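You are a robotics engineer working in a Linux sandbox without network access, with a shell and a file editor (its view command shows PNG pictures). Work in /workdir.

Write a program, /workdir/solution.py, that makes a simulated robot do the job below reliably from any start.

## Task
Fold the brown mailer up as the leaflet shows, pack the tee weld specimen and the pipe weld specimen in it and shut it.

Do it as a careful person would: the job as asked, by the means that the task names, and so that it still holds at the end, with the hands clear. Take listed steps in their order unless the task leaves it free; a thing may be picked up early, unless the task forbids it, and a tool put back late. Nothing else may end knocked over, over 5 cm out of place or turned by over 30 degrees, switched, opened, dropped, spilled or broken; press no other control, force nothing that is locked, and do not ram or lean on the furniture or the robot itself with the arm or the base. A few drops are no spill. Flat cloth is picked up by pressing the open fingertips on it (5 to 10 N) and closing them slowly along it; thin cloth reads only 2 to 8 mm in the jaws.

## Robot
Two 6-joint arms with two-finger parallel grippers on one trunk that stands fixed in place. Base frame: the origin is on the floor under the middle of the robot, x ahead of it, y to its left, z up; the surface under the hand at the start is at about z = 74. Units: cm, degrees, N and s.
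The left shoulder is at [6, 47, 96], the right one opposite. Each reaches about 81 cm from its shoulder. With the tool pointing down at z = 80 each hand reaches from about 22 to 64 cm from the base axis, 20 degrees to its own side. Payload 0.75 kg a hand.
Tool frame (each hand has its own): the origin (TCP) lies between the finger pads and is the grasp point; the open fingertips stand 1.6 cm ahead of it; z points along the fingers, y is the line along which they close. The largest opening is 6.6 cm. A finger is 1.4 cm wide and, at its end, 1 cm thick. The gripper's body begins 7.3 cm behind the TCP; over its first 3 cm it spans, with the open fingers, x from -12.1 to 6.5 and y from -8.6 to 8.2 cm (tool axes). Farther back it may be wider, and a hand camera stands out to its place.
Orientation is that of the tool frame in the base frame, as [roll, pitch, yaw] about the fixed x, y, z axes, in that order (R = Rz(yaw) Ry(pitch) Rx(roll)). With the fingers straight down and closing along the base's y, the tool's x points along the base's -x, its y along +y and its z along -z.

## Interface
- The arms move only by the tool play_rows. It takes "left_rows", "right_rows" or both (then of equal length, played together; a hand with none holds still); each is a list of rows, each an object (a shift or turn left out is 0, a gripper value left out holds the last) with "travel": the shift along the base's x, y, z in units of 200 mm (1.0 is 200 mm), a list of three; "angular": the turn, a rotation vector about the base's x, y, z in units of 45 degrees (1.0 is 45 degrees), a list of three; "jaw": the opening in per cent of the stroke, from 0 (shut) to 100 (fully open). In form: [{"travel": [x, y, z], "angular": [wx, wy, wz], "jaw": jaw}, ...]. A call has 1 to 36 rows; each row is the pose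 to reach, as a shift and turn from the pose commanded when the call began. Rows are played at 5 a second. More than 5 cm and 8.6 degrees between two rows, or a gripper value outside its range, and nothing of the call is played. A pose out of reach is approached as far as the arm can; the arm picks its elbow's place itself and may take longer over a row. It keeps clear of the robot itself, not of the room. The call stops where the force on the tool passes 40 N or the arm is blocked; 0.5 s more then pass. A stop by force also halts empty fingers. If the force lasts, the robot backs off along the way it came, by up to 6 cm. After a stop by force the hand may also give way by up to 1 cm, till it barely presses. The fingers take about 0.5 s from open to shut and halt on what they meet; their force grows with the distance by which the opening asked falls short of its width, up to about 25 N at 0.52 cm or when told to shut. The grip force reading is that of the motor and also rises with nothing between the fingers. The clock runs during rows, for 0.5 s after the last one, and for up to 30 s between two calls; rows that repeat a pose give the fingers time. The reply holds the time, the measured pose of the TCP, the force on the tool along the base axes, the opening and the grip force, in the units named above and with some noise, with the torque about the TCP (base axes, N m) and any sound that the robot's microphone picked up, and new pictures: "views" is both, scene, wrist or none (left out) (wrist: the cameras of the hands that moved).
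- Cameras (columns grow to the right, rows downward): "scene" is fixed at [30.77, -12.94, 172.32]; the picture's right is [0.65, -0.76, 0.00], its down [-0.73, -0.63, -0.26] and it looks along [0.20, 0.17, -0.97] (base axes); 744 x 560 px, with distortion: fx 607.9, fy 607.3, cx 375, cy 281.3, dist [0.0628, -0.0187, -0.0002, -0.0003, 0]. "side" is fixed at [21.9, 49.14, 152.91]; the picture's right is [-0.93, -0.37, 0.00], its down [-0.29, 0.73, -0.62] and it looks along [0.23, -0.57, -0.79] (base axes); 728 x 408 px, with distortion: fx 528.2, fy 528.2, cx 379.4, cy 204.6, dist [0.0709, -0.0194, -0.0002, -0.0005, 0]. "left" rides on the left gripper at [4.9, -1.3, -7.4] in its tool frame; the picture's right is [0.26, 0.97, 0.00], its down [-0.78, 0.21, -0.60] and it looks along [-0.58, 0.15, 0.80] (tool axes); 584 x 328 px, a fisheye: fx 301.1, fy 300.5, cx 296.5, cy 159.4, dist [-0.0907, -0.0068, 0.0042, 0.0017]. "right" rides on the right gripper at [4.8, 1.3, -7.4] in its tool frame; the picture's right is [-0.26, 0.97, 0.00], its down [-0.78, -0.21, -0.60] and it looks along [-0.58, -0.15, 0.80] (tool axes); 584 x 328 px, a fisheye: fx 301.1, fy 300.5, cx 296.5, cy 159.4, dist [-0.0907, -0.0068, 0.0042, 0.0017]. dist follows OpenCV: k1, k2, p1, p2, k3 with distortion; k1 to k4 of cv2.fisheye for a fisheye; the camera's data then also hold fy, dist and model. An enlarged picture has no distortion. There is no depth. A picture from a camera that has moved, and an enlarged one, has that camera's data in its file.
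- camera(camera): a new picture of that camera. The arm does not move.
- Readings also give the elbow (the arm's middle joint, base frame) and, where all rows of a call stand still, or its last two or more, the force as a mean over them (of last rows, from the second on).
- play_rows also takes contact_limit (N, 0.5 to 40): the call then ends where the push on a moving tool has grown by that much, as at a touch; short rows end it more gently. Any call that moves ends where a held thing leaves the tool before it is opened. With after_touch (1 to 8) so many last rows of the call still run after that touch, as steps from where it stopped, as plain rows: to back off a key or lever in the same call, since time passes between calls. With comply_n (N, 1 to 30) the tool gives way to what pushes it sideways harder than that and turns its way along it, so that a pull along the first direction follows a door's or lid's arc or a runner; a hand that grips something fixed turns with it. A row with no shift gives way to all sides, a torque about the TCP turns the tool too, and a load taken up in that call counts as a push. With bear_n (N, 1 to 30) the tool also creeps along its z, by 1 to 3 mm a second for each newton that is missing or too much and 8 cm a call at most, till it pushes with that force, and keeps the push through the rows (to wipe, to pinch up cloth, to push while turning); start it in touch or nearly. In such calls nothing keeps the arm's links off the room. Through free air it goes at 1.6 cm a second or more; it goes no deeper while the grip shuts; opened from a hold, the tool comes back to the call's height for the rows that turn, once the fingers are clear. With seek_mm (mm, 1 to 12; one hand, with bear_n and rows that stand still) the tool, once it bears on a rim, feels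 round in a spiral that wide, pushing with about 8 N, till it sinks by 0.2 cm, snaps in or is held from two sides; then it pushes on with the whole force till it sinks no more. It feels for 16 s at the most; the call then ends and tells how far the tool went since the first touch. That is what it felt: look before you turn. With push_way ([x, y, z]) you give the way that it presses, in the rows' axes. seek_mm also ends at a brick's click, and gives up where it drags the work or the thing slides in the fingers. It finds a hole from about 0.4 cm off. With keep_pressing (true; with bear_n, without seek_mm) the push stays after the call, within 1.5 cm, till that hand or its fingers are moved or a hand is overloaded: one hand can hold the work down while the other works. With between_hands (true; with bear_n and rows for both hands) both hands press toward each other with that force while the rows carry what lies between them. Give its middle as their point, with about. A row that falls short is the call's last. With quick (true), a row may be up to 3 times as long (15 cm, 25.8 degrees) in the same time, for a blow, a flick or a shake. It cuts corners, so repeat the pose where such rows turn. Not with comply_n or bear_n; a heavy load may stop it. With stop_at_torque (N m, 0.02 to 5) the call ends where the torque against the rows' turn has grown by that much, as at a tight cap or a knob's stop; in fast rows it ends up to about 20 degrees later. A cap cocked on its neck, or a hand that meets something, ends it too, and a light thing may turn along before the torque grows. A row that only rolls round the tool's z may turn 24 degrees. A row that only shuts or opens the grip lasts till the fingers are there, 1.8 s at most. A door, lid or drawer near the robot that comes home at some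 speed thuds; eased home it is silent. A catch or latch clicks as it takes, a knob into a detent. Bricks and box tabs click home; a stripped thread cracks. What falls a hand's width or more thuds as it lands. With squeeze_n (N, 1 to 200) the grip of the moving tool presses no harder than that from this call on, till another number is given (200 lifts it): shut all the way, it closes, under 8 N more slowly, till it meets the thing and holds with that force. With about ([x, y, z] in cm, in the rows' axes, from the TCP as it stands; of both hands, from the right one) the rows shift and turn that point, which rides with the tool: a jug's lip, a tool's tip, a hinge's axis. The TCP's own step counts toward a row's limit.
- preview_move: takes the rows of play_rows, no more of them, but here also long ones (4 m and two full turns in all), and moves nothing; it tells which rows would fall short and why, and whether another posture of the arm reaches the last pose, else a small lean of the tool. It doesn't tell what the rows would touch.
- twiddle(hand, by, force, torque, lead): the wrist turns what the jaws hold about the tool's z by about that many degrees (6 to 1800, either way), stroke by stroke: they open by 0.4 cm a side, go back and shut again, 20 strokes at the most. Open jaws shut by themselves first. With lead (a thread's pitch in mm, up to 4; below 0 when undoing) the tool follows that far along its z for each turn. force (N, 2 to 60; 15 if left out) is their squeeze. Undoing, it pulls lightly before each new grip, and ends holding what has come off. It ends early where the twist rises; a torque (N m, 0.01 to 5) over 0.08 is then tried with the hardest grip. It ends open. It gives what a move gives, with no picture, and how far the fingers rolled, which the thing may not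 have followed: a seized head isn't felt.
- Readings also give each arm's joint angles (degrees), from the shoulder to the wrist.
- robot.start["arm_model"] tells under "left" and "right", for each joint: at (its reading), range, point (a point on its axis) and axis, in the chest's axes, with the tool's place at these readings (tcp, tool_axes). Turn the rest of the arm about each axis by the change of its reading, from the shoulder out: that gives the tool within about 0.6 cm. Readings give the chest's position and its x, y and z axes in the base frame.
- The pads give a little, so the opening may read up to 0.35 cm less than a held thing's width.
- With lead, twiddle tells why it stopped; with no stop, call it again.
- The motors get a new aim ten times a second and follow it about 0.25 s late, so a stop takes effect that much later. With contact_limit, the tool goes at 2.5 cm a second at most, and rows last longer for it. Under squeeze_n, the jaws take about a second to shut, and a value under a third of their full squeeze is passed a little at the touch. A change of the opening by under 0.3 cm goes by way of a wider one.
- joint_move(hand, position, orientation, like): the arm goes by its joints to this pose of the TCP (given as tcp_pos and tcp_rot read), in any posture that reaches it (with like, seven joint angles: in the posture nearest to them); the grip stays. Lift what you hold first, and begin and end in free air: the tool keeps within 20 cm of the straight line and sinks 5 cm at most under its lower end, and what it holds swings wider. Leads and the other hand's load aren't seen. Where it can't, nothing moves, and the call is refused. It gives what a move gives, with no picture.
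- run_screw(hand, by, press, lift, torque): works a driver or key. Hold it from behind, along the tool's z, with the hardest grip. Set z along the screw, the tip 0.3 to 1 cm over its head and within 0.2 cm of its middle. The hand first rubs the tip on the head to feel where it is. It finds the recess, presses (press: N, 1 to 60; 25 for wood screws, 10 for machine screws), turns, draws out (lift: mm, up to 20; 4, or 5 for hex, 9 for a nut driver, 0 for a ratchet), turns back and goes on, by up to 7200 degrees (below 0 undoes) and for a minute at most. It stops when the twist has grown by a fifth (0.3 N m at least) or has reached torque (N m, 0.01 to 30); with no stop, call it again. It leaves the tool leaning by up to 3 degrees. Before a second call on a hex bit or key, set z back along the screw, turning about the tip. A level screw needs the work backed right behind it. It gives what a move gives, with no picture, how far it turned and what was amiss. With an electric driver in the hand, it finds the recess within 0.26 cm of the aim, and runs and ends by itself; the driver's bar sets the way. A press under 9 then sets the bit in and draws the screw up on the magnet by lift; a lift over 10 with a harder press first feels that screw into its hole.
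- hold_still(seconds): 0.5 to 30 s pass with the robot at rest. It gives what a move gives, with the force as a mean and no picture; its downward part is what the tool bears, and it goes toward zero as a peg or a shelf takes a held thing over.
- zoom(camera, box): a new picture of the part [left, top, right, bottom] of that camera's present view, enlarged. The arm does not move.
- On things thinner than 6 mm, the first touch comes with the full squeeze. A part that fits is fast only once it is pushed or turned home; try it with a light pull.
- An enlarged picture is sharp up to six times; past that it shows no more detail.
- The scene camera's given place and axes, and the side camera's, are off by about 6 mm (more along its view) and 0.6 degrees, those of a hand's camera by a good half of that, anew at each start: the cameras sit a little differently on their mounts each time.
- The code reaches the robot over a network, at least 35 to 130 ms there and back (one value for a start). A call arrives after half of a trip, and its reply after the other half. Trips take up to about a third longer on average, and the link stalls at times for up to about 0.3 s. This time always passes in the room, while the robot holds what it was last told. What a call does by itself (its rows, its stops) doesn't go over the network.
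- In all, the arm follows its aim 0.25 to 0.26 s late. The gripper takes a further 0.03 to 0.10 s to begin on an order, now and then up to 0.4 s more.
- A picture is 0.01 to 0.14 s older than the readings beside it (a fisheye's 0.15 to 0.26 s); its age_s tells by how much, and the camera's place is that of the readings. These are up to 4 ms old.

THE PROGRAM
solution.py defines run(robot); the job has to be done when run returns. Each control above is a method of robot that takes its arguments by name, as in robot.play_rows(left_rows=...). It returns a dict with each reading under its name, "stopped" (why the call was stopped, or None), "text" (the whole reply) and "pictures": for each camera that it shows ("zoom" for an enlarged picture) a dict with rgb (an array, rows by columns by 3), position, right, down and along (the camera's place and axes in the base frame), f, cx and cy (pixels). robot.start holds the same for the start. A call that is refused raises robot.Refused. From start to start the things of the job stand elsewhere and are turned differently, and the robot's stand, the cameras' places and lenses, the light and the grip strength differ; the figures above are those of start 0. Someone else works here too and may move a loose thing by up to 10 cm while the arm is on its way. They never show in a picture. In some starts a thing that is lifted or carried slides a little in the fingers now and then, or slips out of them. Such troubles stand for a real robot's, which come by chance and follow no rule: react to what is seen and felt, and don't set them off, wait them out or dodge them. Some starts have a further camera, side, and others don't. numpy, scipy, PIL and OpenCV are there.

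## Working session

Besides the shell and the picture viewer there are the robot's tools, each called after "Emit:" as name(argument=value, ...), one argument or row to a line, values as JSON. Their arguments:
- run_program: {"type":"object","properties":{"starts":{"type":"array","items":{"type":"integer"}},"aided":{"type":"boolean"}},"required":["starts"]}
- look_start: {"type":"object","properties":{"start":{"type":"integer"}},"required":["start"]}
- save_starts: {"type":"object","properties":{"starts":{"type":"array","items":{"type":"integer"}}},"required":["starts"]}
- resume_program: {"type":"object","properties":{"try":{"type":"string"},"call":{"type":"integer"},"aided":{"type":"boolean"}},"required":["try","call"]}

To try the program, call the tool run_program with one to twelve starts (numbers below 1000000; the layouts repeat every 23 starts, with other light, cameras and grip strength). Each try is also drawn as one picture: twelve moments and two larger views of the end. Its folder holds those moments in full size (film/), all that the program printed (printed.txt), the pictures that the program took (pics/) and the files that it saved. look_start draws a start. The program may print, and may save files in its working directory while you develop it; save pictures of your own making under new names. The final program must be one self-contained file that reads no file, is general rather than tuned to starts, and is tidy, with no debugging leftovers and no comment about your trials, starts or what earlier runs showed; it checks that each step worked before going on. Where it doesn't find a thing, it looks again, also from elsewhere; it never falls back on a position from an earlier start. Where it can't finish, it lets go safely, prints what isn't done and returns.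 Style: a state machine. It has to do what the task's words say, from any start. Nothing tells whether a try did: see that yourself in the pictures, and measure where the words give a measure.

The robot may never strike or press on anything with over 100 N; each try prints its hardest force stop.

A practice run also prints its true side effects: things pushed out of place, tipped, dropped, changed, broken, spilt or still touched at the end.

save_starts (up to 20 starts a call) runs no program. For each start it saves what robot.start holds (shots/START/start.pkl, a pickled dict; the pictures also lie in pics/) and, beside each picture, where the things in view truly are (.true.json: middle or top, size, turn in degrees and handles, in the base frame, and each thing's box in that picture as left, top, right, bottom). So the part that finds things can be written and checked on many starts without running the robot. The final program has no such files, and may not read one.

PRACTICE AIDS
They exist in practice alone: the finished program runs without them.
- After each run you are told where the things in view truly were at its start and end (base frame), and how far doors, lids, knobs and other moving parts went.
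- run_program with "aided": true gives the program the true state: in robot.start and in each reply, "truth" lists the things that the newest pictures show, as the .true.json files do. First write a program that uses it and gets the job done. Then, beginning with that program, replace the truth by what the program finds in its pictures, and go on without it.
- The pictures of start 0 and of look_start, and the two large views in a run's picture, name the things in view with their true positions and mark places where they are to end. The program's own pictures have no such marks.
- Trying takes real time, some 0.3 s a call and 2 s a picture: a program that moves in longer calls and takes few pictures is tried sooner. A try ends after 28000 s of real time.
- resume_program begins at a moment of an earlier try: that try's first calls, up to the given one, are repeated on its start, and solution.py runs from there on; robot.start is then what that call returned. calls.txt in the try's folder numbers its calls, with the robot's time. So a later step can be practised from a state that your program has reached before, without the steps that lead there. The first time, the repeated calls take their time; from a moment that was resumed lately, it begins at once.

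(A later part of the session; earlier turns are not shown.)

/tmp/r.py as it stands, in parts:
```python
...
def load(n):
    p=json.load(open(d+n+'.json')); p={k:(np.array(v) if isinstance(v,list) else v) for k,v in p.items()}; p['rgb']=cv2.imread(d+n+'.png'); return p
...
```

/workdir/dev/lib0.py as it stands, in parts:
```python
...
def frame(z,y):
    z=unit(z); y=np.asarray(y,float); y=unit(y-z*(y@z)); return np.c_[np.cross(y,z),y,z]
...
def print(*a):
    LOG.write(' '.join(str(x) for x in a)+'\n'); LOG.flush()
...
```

```bash
cd /workdir && ls -la . dev runs && cat dev/lib0.py && cat dev/e3.py
```

```text
.:
total 44
drwxr-xr-x  8 agent agent 4096 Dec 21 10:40 .
drwxr-xr-x 22 root  root  4096 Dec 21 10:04 ..
drwxr-xr-x  2 agent agent 4096 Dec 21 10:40 dev
drwxr-xr-x  2 agent agent 4096 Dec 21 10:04 pics
drwxr-xr-x 16 agent agent 4096 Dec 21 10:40 runs
drwxr-xr-x 42 agent agent 4096 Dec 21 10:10 shots
-rw-r--r--  1 agent agent 6641 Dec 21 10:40 solution.py
drwxr-xr-x  3 agent agent 4096 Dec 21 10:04 start0
drwxr-xr-x  2 agent agent 4096 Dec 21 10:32 w

dev:
total 32
drwxr-xr-x 2 agent agent 4096 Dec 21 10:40 .
drwxr-xr-x 8 agent agent 4096 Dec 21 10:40 ..
-rw-r--r-- 1 agent agent  720 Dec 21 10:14 e1.py
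-rw-r--r-- 1 agent agent  862 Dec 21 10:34 e2.py
-rw-r--r-- 1 agent agent 1111 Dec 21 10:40 e3.py
-rw-r--r-- 1 agent agent 5530 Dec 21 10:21 lib0.py
-rw-r--r-- 1 agent agent  909 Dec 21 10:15 mont.py

runs:
total 64
drwxr-xr-x 16 agent agent 4096 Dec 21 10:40 .
drwxr-xr-x  8 agent agent 4096 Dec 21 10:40 ..
drwxr-xr-x  4 agent agent 4096 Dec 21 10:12 003_start18
drwxr-xr-x  4 agent agent 4096 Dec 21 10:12 004_start12
drwxr-xr-x  4 agent agent 4096 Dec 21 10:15 005_start20
drwxr-xr-x  4 agent agent 4096 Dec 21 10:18 006_start0
drwxr-xr-x  4 agent agent 4096 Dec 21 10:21 007_start0
drwxr-xr-x  4 agent agent 4096 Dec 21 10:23 008_start0
drwxr-xr-x  4 agent agent 4096 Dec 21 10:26 009_start0
drwxr-xr-x  4 agent agent 4096 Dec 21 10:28 010_start0
drwxr-xr-x  4 agent agent 4096 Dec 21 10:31 011_start0
drwxr-xr-x  4 agent agent 4096 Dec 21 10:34 012_start0
drwxr-xr-x  4 agent agent 4096 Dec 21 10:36 013_start0
drwxr-xr-x  4 agent agent 4096 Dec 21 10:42 014_start0
drwxr-xr-x  4 agent agent 4096 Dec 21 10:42 014_start14
drwxr-xr-x  4 agent agent 4096 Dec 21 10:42 014_start23
import numpy as np, cv2, json, pickle
from scipy.spatial.transform import Rotation as Rot
np.set_printoptions(precision=2,suppress=True,linewidth=170)
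A=lambda *a: np.array(a,float)
def unit(v): v=np.asarray(v,float); return v/np.linalg.norm(v)
def eul(r): return Rot.from_euler('xyz',r,degrees=True).as_matrix()
def toeul(R): return Rot.from_matrix(R).as_euler('xyz',degrees=True)
def rv(R): return Rot.from_matrix(R).as_rotvec()
def rotm(v): return Rot.from_rotvec(v).as_matrix()
def frame(z,y):
    z=unit(z); y=np.asarray(y,float); y=unit(y-z*(y@z)); return np.c_[np.cross(y,z),y,z]
H=('left','right')
def proj(p,P):
    d=np.asarray(P,float)-p['position']
    x,y,z=d@p['right'],d@p['down'],d@p['along']
    a,b=x/z,y/z; fy=p.get('fy',p['f'])
    if p.get('model')=='fisheye':
        r=np.hypot(x,y); t=np.arctan2(r,z); k=p['dist']; td=t*(1+k[0]*t**2+k[1]*t**4+k[2]*t**6+k[3]*t**8)
        a,b=td*x/np.maximum(r,1e-9),td*y/np.maximum(r,1e-9)
    elif 'dist' in p:
        k=p['dist']; r2=a*a+b*b; s=1+k[0]*r2+k[1]*r2*r2+k[4]*r2**3
        a,b=a*s+2*k[2]*a*b+k[3]*(r2+2*a*a),b*s+k[2]*(r2+2*b*b)+2*k[3]*a*b
    return np.stack([p['cx']+p['f']*a,p['cy']+fy*b],-1)
class Bot:
    def __init__(s,robot):
        s.r=robot; s.last=robot.start; s.cams=dict(robot.start['pictures'])
        s.cmd={h:s.pose(h) for h in H}; s.jaw={h:100 for h in H}; s.n=0
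    def pose(s,h): return A(*s.last[h+'_tcp_pos']),eul(s.last[h+'_tcp_rot'])
    def force(s,h): return A(*s.last[h+'_ft_force'])
    def jm(s,h,p,R,**k):
        s.last=s.r.joint_move(hand=h,position=[float(x) for x in p],orientation=[float(x) for x in toeul(R)],**k)
        s.cmd[h]=(A(*p),R); return s.last
    def rows(s,h,ps):
        p0,R0=s.cmd[h]
        return [dict(travel=((p-p0)/20).tolist(),angular=(np.degrees(rv(R@R0.T))/45).tolist(),jaw=float(j)) for p,R,j in ps]
    def play(s,paths,**k):
        n=len(next(iter(paths.values())))
        for i in range(0,n,36):
            a={h+'_rows':s.rows(h,ps[i:i+36]) for h,ps in paths.items()}
            s.last=s.r.play_rows(**a,**k)
            for h,ps in paths.items():
                p,R,j=ps[i:i+36][-1]; s.cmd[h]=(p,R); s.jaw[h]=j
            if s.last['stopped'] or 'commanded pose is now' in s.last['text']:
                print('STOP',s.last['stopped'],'|',s.last['text'].split('\n')[-1])
                if 'commanded pose is now' in s.last['text']:
                    for h in paths: s.cmd[h]=s.pose(h)
                break
        return s.last
    def go(s,step=2.5,astep=7,hold=0,**t):
        k={a:t.pop(a) for a in list(t) if a not in H}
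        T={};n=1
        for h,g in t.items():
            p,R,j=(list(g)+[None,None])[:3]; p0,R0=s.cmd[h]
            p=p0 if p is None else A(*p); R=R0 if R is None else R; j=s.jaw[h] if j is None else j
            w=rv(R@R0.T); T[h]=(p0,R0,p,w,j)
            n=max(n,int(np.ceil(np.linalg.norm(p-p0)/step)),int(np.ceil(np.degrees(np.linalg.norm(w))/astep)))
        fs=[(i+1)/n for i in range(n)]+[1]*hold
        return s.play({h:[(p0+(p-p0)*f,rotm(w*f)@R0,j) for f in fs] for h,(p0,R0,p,w,j) in T.items()},**k)
    def zoom(s,cam,P,half,name=None):
        p=s.cams[cam]; c=proj(p,P); r=half*p['f']/np.linalg.norm(A(*P)-p['position'])
        hh,ww=p['rgb'].shape[:2]
        box=[max(0,c[0]-r),max(0,c[1]-r*hh/ww),min(ww,c[0]+r),min(hh,c[1]+r*hh/ww)]
        z=s.r.zoom(camera=cam,box=[int(x) for x in box]); s.z=z
        if name: cv2.imwrite(name+'.png',z['pictures']['zoom']['rgb'][:,:,::-1])
        return z['pictures']['zoom']
    def show(s,tag=''):
        o=f"{tag} t={s.last['clock']:.1f}"
        for h in H:
            p,R=s.pose(h); o+=f" |{h[0]} p{p} e{p-s.cmd[h][0]} er{np.degrees(rv(R@s.cmd[h][1].T)).round(1)} F{s.force(h)} g{s.last[h+'_finger_gap']}"
        print(o)
LOG=open('log.txt','w')
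def print(*a):
    LOG.write(' '.join(str(x) for x in a)+'\n'); LOG.flush()
def boxframe(r):
    t=[t for t in r['truth'] if t['name']=='brown mailer'][0]
    a=np.radians(t['yaw']); return A(t['centre'][0],t['centre'][1],74),rotm(A(0,0,a))
def ang(r):
    o=''
    for t in sorted(r['truth'],key=lambda t:t['name']):
        if t['name']=='brown mailer': o+=f"[{t['centre']} {t['yaw']} {t['tilt']}] "
        elif 'mailer' in t['name'] and 'now' in t: o+=''.join(w[0] if w!='lid' else 'L' for w in t['name'].split()[2:])+f"={t['now']:.0f} "
    return o

class Exp(Bot):
    def __init__(s,robot,c=None,B=None):
        super().__init__(robot)
        s.c,s.B=boxframe(robot.start) if c is None else (c,B)
    def W(s,*p): return s.c+s.B@A(*p)
    def ori(s,t,az,flip=1):
        t,az=np.radians([t,az]); d=A(np.cos(az),np.sin(az),0)
        return frame(s.B@(d*np.sin(t)+A(0,0,-np.cos(t))),flip*s.B@d)
    def tip(s,P,R,j,side=0): return (s.W(*P)-R@A(0,side*j/100*3.3,1.6),R,j)
    def tipnow(s,h,side=0):
        p,R=s.pose(h); return (p+R@A(0,side*s.last[h+'_finger_gap']/2,1.6)-s.c)@s.B
    def rel(s,h,d,**k):
        j=k.pop('j',None)
        return s.go(**{h:(s.cmd[h][0]+s.B@A(*d),None,j)},**k)
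    def sh(s,tag,h,side=0):
        print(f"{tag} t={s.last['clock']:.1f} {h[0]} tip{s.tipnow(h,side)} e{(s.pose(h)[0]-s.cmd[h][0])@s.B} F{s.force(h)@s.B} g{s.last[h+'_finger_gap']}")
    def touch(s,h,xy,R,j,side,press,z0=0.2):
        s.go(**{h:s.tip((*xy,2),R,j,side)})
        z=z0
        while True:
            s.go(step=0.6,**{h:s.tip((*xy,z-0.3),R,j,side)})
            m=s.tipnow(h,side)[2]
            if m-(z-0.3)>0.85 or z<-1.5: break
            z-=0.3
        s.go(**{h:s.tip((*xy,m-press),R,j,side)})
        return m
def run(robot):
    b=Exp(robot); rng=np.random.default_rng(1); D=[]
    cam={'left':A(-0.58,0.15,0.80),'right':A(-0.58,-0.15,0.80)}
    for h,sg in (('left',1),('right',-1)):
        o='right' if h=='left' else 'left'
        b.jm(o,(35,-sg*45,100),eul((180,0,180)))
        b.jm(h,(35,sg*14,100),eul((180,0,180)))
        for i in range(14):
            while True:
                yaw=rng.uniform(-100,100) if i>2 else 0; tl=rng.uniform(0,45) if i>0 else 0; az=rng.uniform(-180,180)
                R=rotm(np.radians(tl)*A(np.cos(np.radians(az)),np.sin(np.radians(az)),0))@rotm(A(0,0,np.radians(yaw)))@eul((180,0,180))
                d=R@unit(cam[h])
                if d[2]>-0.6 or R[1,2]*sg>0.25 or R[0,2]<-0.3: continue
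                hgt=rng.uniform(18,26)
                c=b.W(rng.uniform(-5,5),rng.uniform(0,8),0)-d*hgt/-d[2]
                p=c-R@A(4.9,0,-7.4)
                if p[0]>27 and p[2]>80 and p[0]<48 and c[0]>24: break
            b.go(step=4,astep=8,hold=1,views='wrist',**{h:(p,R,100)})
            D.append((h,b.last,b.cmd[h]))
    pickle.dump((robot.start,D),open('data.pkl','wb'))
```

View /workdir/start0/pics/000_scene.png

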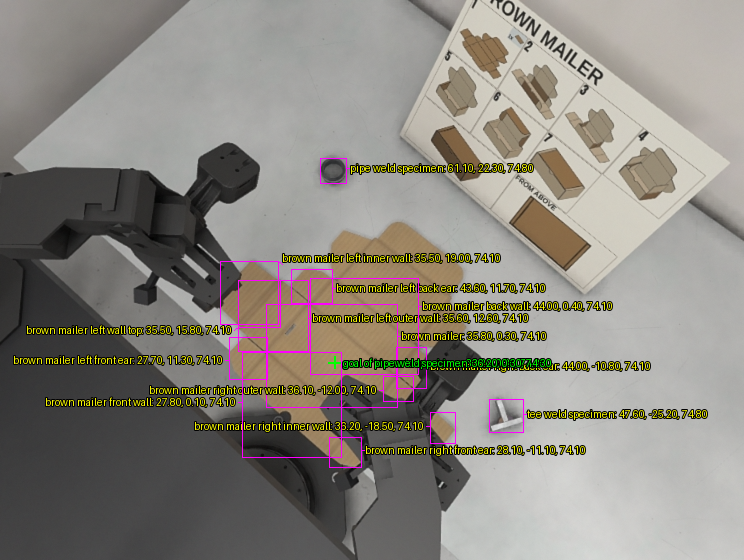

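```bash
cd /workdir && python3 - <<'E'
import pickle,numpy as np
np.set_printoptions(precision=2,suppress=True,linewidth=170)
s,D=pickle.load(open('runs/014_start0/data.pkl','rb'))
for h in ('left','right'):
    m=s['arm_model'][h]
    print(h,{k:(np.array(v) if k!='joints' else None) for k,v in m.items()} if 'joints' not in m else m)
print([ (t['name'],t.get('centre'),t.get('yaw')) for t in s['truth']][:5])
E
python3 dev/mont.py 14 4 1600 'pics/*_left' 2>&1 | tail -1; cat dev/mont.py
```

```text
left {'at': array([51.09, 11.94,  0.  , 75.24,  0.05, 93.59, 50.72]), 'range': array([[-175.,  175.],
       [-104.,   70.],
       [   0.,    0.],
       [   2.,  178.],
       [-175.,  175.],
       [-105.,  126.],
       [-175.,  175.]]), 'point': array([[ 6.  , 47.  , -4.81],
       [ 6.  , 47.  ,  0.  ],
       [ 6.  , 47.  ,  0.  ],
       [13.56, 37.64, 28.12],
       [26.11, 22.09, 29.1 ],
       [32.38, 14.32, 29.6 ],
       [32.28, 14.43, 19.12]]), 'axis': array([[ 0.  ,  0.  , -1.  ],
       [ 0.78,  0.63,  0.  ],
       [ 0.  ,  0.  ,  0.  ],
       [ 0.78,  0.63,  0.  ],
       [-0.63,  0.78, -0.05],
       [ 0.78,  0.63, -0.  ],
       [ 0.01, -0.01,  1.  ]]), 'slides': array([False, False, False, False, False, False, False]), 'tcp': array([32.21, 14.52,  9.62]), 'tool_axes': array([[-1.  ,  0.01,  0.01],
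       [ 0.01,  1.  ,  0.01],
       [-0.01,  0.01, -1.  ]])}
right {'at': array([51.11, 11.7 ,  0.  , 79.54,  0.  , 89.68, 50.84]), 'range': array([[-175.,  175.],
       [-104.,   70.],
       [   0.,    0.],
       [   2.,  178.],
       [-175.,  175.],
       [-105.,  126.],
       [-175.,  175.]]), 'point': array([[  6.  , -47.  ,  -4.8 ],
       [  6.  , -47.  ,   0.  ],
       [  6.  , -47.  ,   0.  ],
       [ 13.48, -37.73,  28.17],
       [ 26.03, -22.16,  27.74],
       [ 32.31, -14.38,  27.52],
       [ 32.21, -14.51,  17.05]]), 'axis': array([[ 0.  ,  0.  ,  1.  ],
       [-0.78,  0.63,  0.  ],
       [ 0.  ,  0.  ,  0.  ],
       [-0.78,  0.63,  0.  ],
       [ 0.63,  0.78, -0.02],
       [-0.78,  0.63,  0.  ],
       [-0.01, -0.01, -1.  ]]), 'slides': array([False, False, False, False, False, False, False]), 'tcp': array([ 32.12, -14.63,   7.55]), 'tool_axes': array([[-1.  , -0.  ,  0.01],
       [-0.  ,  1.  , -0.01],
       [-0.01, -0.01, -1.  ]])}
[('brown mailer', [35.8, 0.3, 74.1], -89.0), ('tee weld specimen', [47.6, -25.2, 74.8], -33.0), ('brown mailer inside', None, -89.0), ('pipe weld specimen', [61.1, 22.3, 74.8], 99.0), ('brown mailer right wall top', [36.1, -15.3, 74.1], None)]
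/workdir/runs/014_start0 15
import sys,glob,cv2,numpy as np,os
# mont.py RUN cols width names...
def rd(run):
    ds=sorted(glob.glob('/workdir/runs/*'))
    return ds[int(run)] if run.startswith('-') else [d for d in ds if int(os.path.basename(d).split('_')[0])==int(run)][0]
d=rd(sys.argv[1]); cols=int(sys.argv[2]); W=int(sys.argv[3])
fs=[f for n in sys.argv[4:] for f in sorted(glob.glob(f'{d}/{n}.png')+glob.glob(f'{d}/{n}.jpg'))]
ims=[]
for f in fs:
    im=cv2.imread(f); im=cv2.resize(im,(W,int(im.shape[0]*W/im.shape[1])),interpolation=cv2.INTER_AREA)
    cv2.putText(im,os.path.basename(f)[:-4],(4,16),0,0.55,(0,0,255),2); ims.append(im)
rows=[]
for i in range(0,len(ims),cols):
    r=ims[i:i+cols]; Hh=max(x.shape[0] for x in r)
    r=[np.pad(x,((0,Hh-x.shape[0]),(0,0),(0,0))) for x in r]
    r+= [np.zeros_like(r[0])]*(cols-len(r)); rows.append(np.hstack(r))
cv2.imwrite('/workdir/w/a.png',np.vstack(rows)); print(d,len(fs))
```

```bash
cd /workdir && cat > dev/geo.py <<'E'
import time
import cv2
import numpy as np
from scipy.optimize import least_squares
from scipy.spatial.transform import Rotation

HANDS = ('left', 'right')
TABLE = 74.0


# ---------------------------------------------------------------- geometry

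def vec(*a):
    return np.array(a, float)


def unit(v):
    v = np.asarray(v, float)
    return v / np.linalg.norm(v)


def rot(axis, degrees):
    return Rotation.from_rotvec(unit(axis) * np.radians(degrees)).as_matrix()


def rot_of(v):
    return Rotation.from_rotvec(v).as_matrix()


def rotvec(R):
    return Rotation.from_matrix(R).as_rotvec()


def from_euler(angles):
    return Rotation.from_euler('xyz', angles, degrees=True).as_matrix()


def sind(a):
    return np.sin(np.radians(a))


def cosd(a):
    return np.cos(np.radians(a))


def wrap(a):
    return (a + 180.0) % 360.0 - 180.0


X, Y, Z = np.eye(3)


class View:
    """A picture with its camera; the pose (position, axes) may be corrected."""

    def __init__(self, picture):
        self.rgb = picture['rgb']
        self.h, self.w = self.rgb.shape[:2]
        self.position = vec(*picture['position'])
        axes = np.array([picture['right'], picture['down'], picture['along']], float).T
        u, _, vt = np.linalg.svd(axes)
        self.axes = u @ vt
        self.f = vec(picture['f'], picture.get('fy') or picture['f'])
        self.c = vec(picture['cx'], picture['cy'])
        self.fisheye = picture.get('model') == 'fisheye'
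        self.dist = picture.get('dist')

    def pixels(self, d):
        """Pixels of points given in the camera's axes."""
        k = self.dist
        if self.fisheye:
            r = np.maximum(np.hypot(d[..., 0], d[..., 1]), 1e-9)
            t = np.minimum(np.arctan2(r, d[..., 2]), 1.7)
            t2 = t * t
            s = t * (1 + t2 * (k[0] + t2 * (k[1] + t2 * (k[2] + t2 * k[3])))) / r
        else:
            s = 1 / np.maximum(d[..., 2], 0.5)
            if k is not None:
                r2 = np.minimum((d[..., 0] ** 2 + d[..., 1] ** 2) * s * s, 1.5)
                s = s * (1 + r2 * (k[0] + r2 * (k[1] + r2 * k[4])))
        return self.c + self.f * d[..., :2] * s[..., None]

    def project(self, points):
        return self.pixels((np.asarray(points, float) - self.position) @ self.axes)

    def rays(self, pixels):
        """Unit directions, in the base frame, of the rays through pixels."""
        m = (np.asarray(pixels, float) - self.c) / self.f
        rd = np.maximum(np.linalg.norm(m, axis=-1), 1e-9)
        k, r = self.dist, rd
        for _ in range(8 if k is not None else 0):
            r2 = r * r
            last = r2 * (k[2] + r2 * k[3]) if self.fisheye else r2 * k[4]
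            r = rd / (1 + r2 * (k[0] + r2 * (k[1] + last)))
        t = r if self.fisheye else np.arctan(r)
        d = np.concatenate([m * (np.sin(t) / rd)[..., None], np.cos(t)[..., None]], -1)
        return d @ self.axes.T

    def on_plane(self, pixels, z):
        d = self.rays(pixels)
        return self.position + d * ((z - self.position[2]) / np.minimum(d[..., 2], -1e-3))[..., None]

    def inside(self, pixels, margin=0):
        return ((pixels[..., 0] >= margin) & (pixels[..., 0] <= self.w - 1 - margin)
                & (pixels[..., 1] >= margin) & (pixels[..., 1] <= self.h - 1 - margin))


def sample(image, pixels):
    p = np.asarray(pixels, np.float32)
    flat = p.reshape(-1, p.shape[-2], 2) if p.ndim > 2 else p[None]
    out = cv2.remap(image, flat[..., 0], flat[..., 1], cv2.INTER_LINEAR, borderMode=cv2.BORDER_REPLICATE)
    return out.reshape(p.shape[:-1] + image.shape[2:])


# ---------------------------------------------------------------- the mailer's blank
# Box frame: origin on the table under the floor's middle, x along the floor's long side, y toward the lid.

CARD = 0.15
HALF_X, HALF_Y, WALL, LID = 9.34, 5.14, 5.9, 9.96
EAR_X, WING_X = 9.0, 8.21
SIDES = (('R', 1), ('L', -1))


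def make_panels():
    """name -> (parent, hinge point, hinge axis, outline); a positive angle folds up and inward."""
    def both(half):
        return half + [(-x, y) for x, y in half[::-1]]

    def arc(cx, cy, r, a0, a1, n):
        return [(cx + r * cosd(a), cy + r * sind(a)) for a in np.linspace(a0, a1, n)]

    panels = {
        'floor': (None, None, None, both([(9.34, -5.14), (9.34, 5.14)])),
        'front': ('floor', (0, -5.14), -X, [(-9.0, -5.14), (-9.0, -11.0)] + arc(0, -11.0, 1.1, 180, 0, 5)
                  + [(9.0, -11.0), (9.0, -5.14)]),
        'back': ('floor', (0, 5.14), X, both([(9.0, 5.14), (9.0, 11.04)])),
        'lid': ('back', (0, 11.04), X, both([(8.21, 11.04), (8.21, 21.0)])),
        'tuck': ('lid', (0, 21.0), X, both([(7.74, 21.0)] + arc(5.54, 23.97, 2.2, 0, 90, 4))),
    }
    ear = [(9.0, 5.47), (13.3, 5.47), (13.72, 5.9), (13.72, 9.22), (11.25, 10.66), (9.0, 10.83)]
    wing = [(8.21, 11.33), (9.05, 11.43), (9.87, 11.78), (10.5, 12.2), (11.6, 13.25), (12.42, 14.3),
            (13.15, 15.52), (13.15, 18.48), (8.21, 20.33)]
    inner = [(15.89, -4.83), (21.6, -4.53), (21.6, -1.0), (21.9, -0.75), (21.9, 0.75), (21.6, 1.0),
             (21.6, 4.53), (15.89, 4.83)]
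    for name, s in SIDES:
        def side(parent, x, outline, flip=1):
            return parent, (s * x, 0), -s * Y, [(s * a, flip * b) for a, b in outline][::s * flip]
        panels['fear' + name] = side('front', 9.0, ear, -1)
        panels['bear' + name] = side('back', 9.0, ear)
        panels['wing' + name] = side('lid', 8.21, wing)
        panels['outer' + name] = side('floor', 9.34, [(9.34, -5.28), (15.23, -5.28), (15.23, 5.28), (9.34, 5.28)])
        panels['top' + name] = side('outer' + name, 15.23, [(15.23, -4.87), (15.89, -4.87), (15.89, 4.87), (15.23, 4.87)])
        panels['inner' + name] = side('top' + name, 15.89, inner)
    return panels


PANELS = make_panels()
NAMES = list(PANELS)
MID = 0.09


def placements(angles):
    """name -> (R, t) that take a panel's flat coordinates to the box frame."""
    out = {}
    for name, (parent, point, axis, _) in PANELS.items():
        if parent is None:
            out[name] = (np.eye(3), vec(0, 0, MID))
            continue
        Rp, tp = out[parent]
        a = np.radians(angles.get(name, 0.0))
        K = np.array([[0, 0, axis[1]], [0, 0, -axis[0]], [-axis[1], axis[0], 0]])
        R = np.eye(3) + np.sin(a) * K + (1 - np.cos(a)) * K @ K
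        p = vec(*point, 0)
        out[name] = (Rp @ R, tp + Rp @ (p - R @ p))
    return out


def edge_points(outline, spacing):
    """Points along an outline with their outward normals."""
    points, normals = [], []
    poly = np.array(outline, float)
    for a, b in zip(poly, np.roll(poly, -1, 0)):
        length = np.linalg.norm(b - a)
        n = max(1, int(round(length / spacing)))
        d = (b - a) / length
        for f in (np.arange(n) + 0.5) / n:
            points.append([*(a + (b - a) * f), 0])
            normals.append([d[1], -d[0], 0])
    return np.array(points), np.array(normals)


def within(outline, points):
    """Which of the plane's points lie inside an outline."""
    a = np.array(outline, float)
    b = np.roll(a, -1, 0)
    x, y = points[:, :1], points[:, 1:2]
    crosses = (a[:, 1] > y) != (b[:, 1] > y)
    at = a[:, 0] + (y - a[:, 1]) * (b[:, 0] - a[:, 0]) / np.where(b[:, 1] == a[:, 1], 1e-9, b[:, 1] - a[:, 1])
    return (crosses & (x < at)).sum(1) % 2 == 1


def flat_rim(spacing):
    """The flat blank's outer edge: points and normals."""
    parts = [edge_points(p[3], spacing) for p in PANELS.values()]
    points, normals = (np.concatenate(a) for a in zip(*parts))
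    free = np.ones(len(points), bool)
    for panel in PANELS.values():
        for d in (0.1, 0.5, 0.9):
            free &= ~within(panel[3], points + d * normals)
    return points[free], normals[free]
E
cat > dev/cal.py <<'E'
import sys,pickle; sys.path.insert(0,'/workdir/dev')
from geo import *
np.set_printoptions(precision=2,suppress=True,linewidth=190)
def brown(rgb):
    im=cv2.GaussianBlur(rgb.astype(np.float32),(0,0),0.6)
    g=im.sum(2); t=np.median(im[g>np.percentile(g,85)],0)
    n=im/t
    return n[...,0]-n[...,2], n.mean(2)
P,N=flat_rim(0.4)
def pnp(v,c,B,dbg=None):
    b,g=brown(v.rgb)
    lv=np.percentile(b[b>0.12],50) if (b>0.12).sum()>500 else 0.3
    Pw=c+(P+[0,0,0.1])@B.T; Nw=N@B.T
    for rad in (40,30,20,12,6,4,3):
        px=v.project(Pw); t=v.project(Pw+0.2*np.cross(Z,Nw))-px; n=np.c_[t[:,1],-t[:,0]]; n/=np.linalg.norm(n,axis=1)[:,None]
        n*=np.sign(((v.project(Pw+0.1*Nw)-px)*n).sum(1))[:,None]
        s=np.arange(-rad-4,rad+4.01,0.5); L=px[:,None]+s[None,:,None]*n[:,None]
        pb=sample(b,L); pg=sample(g,L)
        # card inside, table outside
        tab=np.clip((pg-0.45)/0.2,0,1)*np.clip(1-pb/lv,0,1)
        cb=np.clip(pb/lv,0,1)
        k=8
        sc=np.stack([np.minimum(cb[:,i-k:i-3].mean(1),tab[:,i+1:i+k].mean(1))+0.5*(tab[:,i+1]-tab[:,i-1]) for i in range(k,len(s)-k)],1)
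        i=(sc-0.002*np.abs(s[k:-k])).argmax(1); q=sc.max(1); off=s[k:-k][i]
        ok=(q>0.6)&v.inside(px,4)
        if ok.sum()<20: return None
        tgt=(px+off[:,None]*n)[ok]; p0,R0=v.position.copy(),v.axes.copy()
        def res(x):
            v.position=p0+x[:3]; v.axes=rot_of(x[3:])@R0
            return np.r_[((v.project(Pw[ok])-tgt)*n[ok]).sum(1),x[:3]*rad/8,x[3:]*rad]
        r=least_squares(res,np.zeros(6),loss='cauchy',f_scale=max(0.7,rad/5)); e=res(r.x)[:-6]
    if dbg is not None:
        im=v.rgb[:,:,::-1].copy()
        for p,o in zip(v.project(Pw),ok): cv2.circle(im,(int(round(p[0])),int(round(p[1]))),1,(0,255,0) if o else (0,0,255),-1)
        dbg.append(im)
    return ok.sum(),np.median(np.abs(e))
if __name__=='__main__':
  out={}
  for st in (0,14,23):
    s,D=pickle.load(open(f'runs/014_start{st}/data.pkl','rb'))
    t=[t for t in s['truth'] if t['name']=='brown mailer'][0]; c=vec(*t['centre'][:2],74); B=rot(Z,t['yaw'])
    dbg=[]; L=[]
    for h,r,cmd in D:
        v=View(r['pictures'][h]); p0,R0=v.position.copy(),v.axes.copy()
        q=pnp(v,c,B,dbg)
        if q is None: continue
        p=vec(*r[h+'_tcp_pos']); R=from_euler(r[h+'_tcp_rot']); dR=v.axes@R0.T
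        tip=p+1.6*R[:,2]; tt=v.position+dR@(tip-p0)
        w=np.degrees(rotvec(dR))
        L.append((h,r[h+'_joint angles'],p,R,v.position,v.axes,p0,R0,q,cmd))
        print(st,h[0],q[0],round(q[1],2),'tiperr',tt-tip,'rot',w,'tool',w@R,np.array(r[h+'_joint angles'])[[0,1,3,4,5,6]].round(0))
    out[st]=(s['arm_model'],L)
    if st==0: cv2.imwrite('w/a.png',np.vstack([np.hstack(dbg[i:i+3]) for i in (0,3,15)]))
  pickle.dump(out,open('w/cal.pkl','wb'))
E
python3 dev/cal.py | head -60
```

```text
0 l 263 0.4 tiperr [ 0.03  0.08 -0.02] rot [-0.32 -0.2  -0.42] tool [ 0.32 -0.2   0.41] [64. 39. 59.  0. 83. 64.]
0 l 257 0.05 tiperr [-0.08  0.13  0.01] rot [-0.3  -0.27 -0.51] tool [ 0.28 -0.28  0.51] [62. 46. 53.  1. 83. 62.]
0 l 199 0.4 tiperr [-0.09  0.59 -0.05] rot [-0.84 -0.64 -0.12] tool [ 0.81 -0.63  0.25] [ 56.  67.  16.   8. 102.  58.]
0 l 234 0.04 tiperr [ 0.19 -0.06  0.02] rot [-0.18  0.12 -0.76] tool [0.28 0.03 0.74] [ 56.  15. 106.   6.  54.   9.]
0 l 100 0.09 tiperr [-0.36  0.08 -0.08] rot [-0.17 -0.58 -0.53] tool [ 0.3  -0.18  0.73] [49. 52. 55. 25. 68. 95.]
0 l 217 0.02 tiperr [-0.25  0.13 -0.07] rot [-0.56 -0.39 -0.05] tool [ 0.64 -0.18  0.16] [58. 59. 29.  9. 92. 77.]
0 l 168 0.02 tiperr [-0.47 -0.03 -0.1 ] rot [-0.36 -0.56 -0.92] tool [ 0.46 -0.31  0.99] [ 56.  68.  13.   8. 101.  88.]
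0 l 167 0.04 tiperr [-0.23  0.06 -0.09] rot [-0.2  -0.49 -0.29] tool [ 0.38 -0.33  0.34] [ 56.  68.  12.   8. 101.  88.]
0 l 46 0.15 tiperr [ 0.05 -0.14  0.25] rot [-0.27  1.2  -0.78] tool [0.55 0.94 0.96] [66. 40. 83.  6. 68. 40.]
0 l 159 0.04 tiperr [-0.29 -0.21 -0.04] rot [-0.31 -0.26 -0.74] tool [0.37 0.09 0.76] [53. 34. 95.  4. 42. 86.]
0 l 105 0.01 tiperr [ 0.03 -0.15  0.2 ] rot [-0.35  0.25 -0.09] tool [0.4  0.1  0.16] [69. 44. 67.  7. 77. 44.]
0 l 141 0.45 tiperr [ 0.3  -0.13  0.11] rot [-0.21  0.51 -0.59] tool [ 0.17 -0.1   0.78] [ 66.  38.  78.  -0.  93. -33.]
0 l 67 0.05 tiperr [-0.05  0.22 -0.14] rot [-0.89  0.45 -1.18] tool [0.52 0.89 1.16] [ 45.  30. 102.  45.  59.   5.]
0 r 268 0.25 tiperr [ 0.39 -0.04 -0.88] rot [1.03 0.64 2.07] tool [-1.01  0.6  -2.09] [66. 68. 16.  0. 98. 66.]
0 r 257 0.02 tiperr [ 0.78  0.27 -0.99] rot [ 0.25 -1.66  1.18] tool [-0.08 -0.75 -1.91] [ 46.  21. 110.  47.  38.  11.]
0 r 199 0.47 tiperr [ 0.34  0.   -0.9 ] rot [1.72 0.74 1.95] tool [-1.28  0.45 -2.34] [ 61.  68.  18.   6. 106.  62.]
0 r 200 0.47 tiperr [ 0.24 -0.12 -1.07] rot [1.33 0.97 1.95] tool [-0.9   0.68 -2.28] [ 61.  70.  15.   6. 108.  63.]
0 r 194 0.02 tiperr [-0.11  0.89 -1.01] rot [1.49 0.14 1.76] tool [ 0.4  -1.02 -2.03] [ 46.  44.  64.   7.  82. -70.]
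0 r 119 0.04 tiperr [-0.52  0.43 -0.91] rot [ 2.16 -0.07  0.36] tool [ 1.94 -0.58 -0.83] [  49.   69.   14.    6.  110. -109.]
0 r 68 0.04 tiperr [-0.67  0.09 -0.91] rot [0.77 1.24 1.37] tool [ 0.95  0.02 -1.76] [  56.   34.   84.   -4.   80. -175.]
0 r 138 0.05 tiperr [ 0.01  0.9  -0.53] rot [ 0.92 -1.14  1.2 ] tool [ 0.91 -0.41 -1.61] [ 48.  33.  82.  26.  47. -97.]
0 r 50 0.06 tiperr [-0.81 -0.12 -0.89] rot [1.53 1.49 1.38] tool [ 1.35  0.91 -1.95] [  59.   38.   72.  -15.   96. -175.]
0 r 141 0.02 tiperr [ 0.14  0.98 -0.43] rot [ 1.75 -1.64  0.76] tool [ 0.96 -0.52 -2.27] [  30.   50.   73.   50.   73. -113.]
0 r 91 0.04 tiperr [-0.91  0.49 -0.8 ] rot [2.36 0.63 0.99] tool [ 1.77 -0.36 -1.92] [  55.   63.   32.   16.  104. -127.]
0 r 154 0.02 tiperr [-0.23  0.86 -0.67] rot [ 1.83 -1.04  1.4 ] tool [ 0.97 -0.97 -2.12] [ 38.  62.  35.  26.  85. -81.]
0 r 162 0.05 tiperr [-0.28  0.94 -0.7 ] rot [ 2.2  -0.53  1.06] tool [ 1.41 -0.86 -1.88] [ 39.  70.  16.  24. 102. -99.]
0 r 128 0.04 tiperr [ 0.61 -0.05 -0.76] rot [-0.74  0.37  1.52] tool [-0.34  0.53 -1.61] [ 63.  60.  42. -34.  57.  70.]
14 l 258 0.01 tiperr [-1.52 -1.35  0.66] rot [-4.56  0.65 -0.43] tool [4.56 0.63 0.47] [63. 41. 56.  0. 84. 63.]
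14 l 282 0.02 tiperr [-1.45 -1.25  0.64] rot [-4.57  0.37 -0.35] tool [4.56 0.35 0.49] [62. 48. 49.  1. 85. 62.]
14 l 235 0.02 tiperr [-0.57 -2.05  2.05] rot [-6.89 -1.38 -0.47] tool [ 6.76 -1.37  1.42] [ 56.  68.  13.   7. 104.  58.]
14 l 227 0.1 tiperr [-1.14 -0.52  0.81] rot [-4.12  0.    0.69] tool [ 2.88 -2.94 -0.69] [ 57.  14. 107.   5.  53.  10.]
14 l 102 0.04 tiperr [-0.2  -1.26  1.29] rot [-3.81 -1.59  1.48] tool [ 3.78  2.21 -0.07] [50. 52. 53. 23. 69. 98.]
14 l 237 0.46 tiperr [-1.23 -1.52  1.44] rot [-6.14 -0.68 -0.22] tool [5.94 1.38 0.99] [58. 60. 25.  8. 94. 78.]
14 l 209 0.09 tiperr [-1.35 -1.92  1.67] rot [-6.35 -1.18 -1.56] tool [6.01 1.59 2.35] [58. 66. 16.  7. 99. 84.]
14 l 187 0.39 tiperr [-1.19 -1.56  1.56] rot [-5.57 -0.88 -0.5 ] tool [5.31 1.55 1.19] [58. 67. 15.  7. 99. 84.]
14 l 27 0.23 tiperr [12.46  4.16 -1.3 ] rot [ -3.74  13.22 -21.66] tool [-0.79 15.86 20.14] [57. 37. 85. 18. 60. 46.]
14 l 168 0.03 tiperr [-0.96 -1.5   1.06] rot [-3.92 -1.12  0.9 ] tool [ 3.96  0.84 -1.  ] [55. 33. 95.  3. 42. 83.]
14 l 165 0.04 tiperr [-1.6  -1.07  0.96] rot [-4.59  0.9   0.59] tool [ 4.52 -1.33  0.17] [70. 43. 67.  7. 77. 40.]
14 l 83 0.05 tiperr [-0.75 -0.56  0.61] rot [-4.9   2.36  0.71] tool [ 0.91 -5.25  1.33] [ 67.  37.  77.   0.  94. -38.]
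14 l 98 0.03 tiperr [ 0.01 -0.28  1.05] rot [-2.67 -1.89  2.95] tool [ 2.49 -3.61 -0.42] [ 47.  29. 103.  45.  58.   1.]
14 r 280 0.46 tiperr [ 0.48  0.03 -0.37] rot [ 0.16  0.27 -1.01] tool [-0.17  0.29  1.  ] [65. 67. 16.  0. 98. 65.]
14 r 230 0.08 tiperr [ 0.25  0.32 -0.32] rot [-0.19  1.06 -0.09] tool [0.15 0.84 0.67] [ 44.  22. 110.  47.  39.  10.]
14 r 183 0.09 tiperr [ 0.38  0.11 -0.5 ] rot [-0.09  0.14 -0.76] tool [-0.06  0.25  0.74] [ 60.  67.  21.   6. 105.  61.]
14 r 187 0.04 tiperr [ 0.39  0.12 -0.48] rot [-0.18  0.22 -0.72] tool [0.05 0.32 0.7 ] [ 60.  71.  13.   6. 109.  63.]
14 r 212 0.03 tiperr [-0.27  0.15 -0.38] rot [-0.91  0.19 -0.86] tool [-0.5   0.57  1.02] [ 45.  45.  63.   7.  82. -70.]
14 r 112 0.02 tiperr [-0.51 -0.33 -0.39] rot [-0.61 -0.26 -1.08] tool [-0.26  0.25  1.22] [  48.   69.   15.    6.  110. -108.]
14 r 73 0.41 tiperr [ 0.11 -0.29 -0.17] rot [-0.33 -0.96 -1.  ] tool [-0.59  0.2   1.28] [  55.   34.   85.   -5.   80. -175.]
14 r 159 0.05 tiperr [-0.44  0.04 -0.43] rot [-0.49  0.64 -0.38] tool [-0.61  0.13  0.64] [ 47.  33.  82.  27.  48. -98.]
14 r 52 0.04 tiperr [ 0.02 -0.22 -0.13] rot [-0.72 -1.04 -0.26] tool [-1.05 -0.14  0.75] [  58.   38.   72.  -15.   96. -175.]
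14 r 133 0.02 tiperr [-0.52  0.07 -0.28] rot [-0.64  0.66 -0.01] tool [-0.59  0.2   0.69] [  29.   51.   72.   50.   74. -112.]
14 r 87 0.02 tiperr [-0.3  -0.35 -0.25] rot [-0.69 -0.1  -1.02] tool [-0.21 -0.04  1.21] [  54.   62.   34.   16.  104. -127.]
14 r 160 0.05 tiperr [-0.41  0.03 -0.4 ] rot [-0.63  0.48 -0.44] tool [-0.45  0.28  0.73] [ 38.  62.  33.  26.  87. -80.]
14 r 159 0.02 tiperr [-0.49 -0.09 -0.08] rot [-0.71  0.15 -1.03] tool [-0.14  0.25  1.22] [ 38.  69.  18.  24. 102. -99.]
14 r 131 0.04 tiperr [ 0.3   0.17 -0.1 ] rot [ 0.63  0.09 -0.59] tool [-0.16 -0.02  0.85] [ 62.  59.  45. -34.  56.  71.]
23 l 253 0.01 tiperr [ 0.15 -0.07  0.23] rot [-0.09 -0.33  0.32] tool [ 0.09 -0.32 -0.33] [64. 39. 59. -0. 83. 64.]
23 l 250 0.01 tiperr [ 0.13 -0.06  0.17] rot [-0.05 -0.4   0.37] tool [ 0.06 -0.39 -0.38] [62. 46. 52.  1. 83. 62.]
23 l 205 0.02 tiperr [0.23 0.14 0.09] rot [-0.12 -0.94  0.79] tool [ 0.26 -0.92 -0.77] [ 56.  67.  16.   8. 103.  58.]
23 l 230 0.03 tiperr [ 0.2  -0.28  0.24] rot [-0.44 -0.08 -0.03] tool [ 0.26 -0.36  0.04] [ 56.  15. 105.   6.  54.   8.]
23 l 98 0.04 tiperr [-0.18  0.19 -0.05] rot [ 0.54 -0.41 -0.02] tool [ 0.02 -0.67  0.04] [49. 52. 55. 25. 68. 96.]
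23 l 211 0.03 tiperr [-0.04  0.06  0.  ] rot [ 0.02 -0.48  0.39] tool [ 0.2  -0.47 -0.34] [57. 60. 28. 10. 93. 77.]Exception ignored on flushing sys.stdout:
BrokenPipeError: [Errno 32] Broken pipe
```

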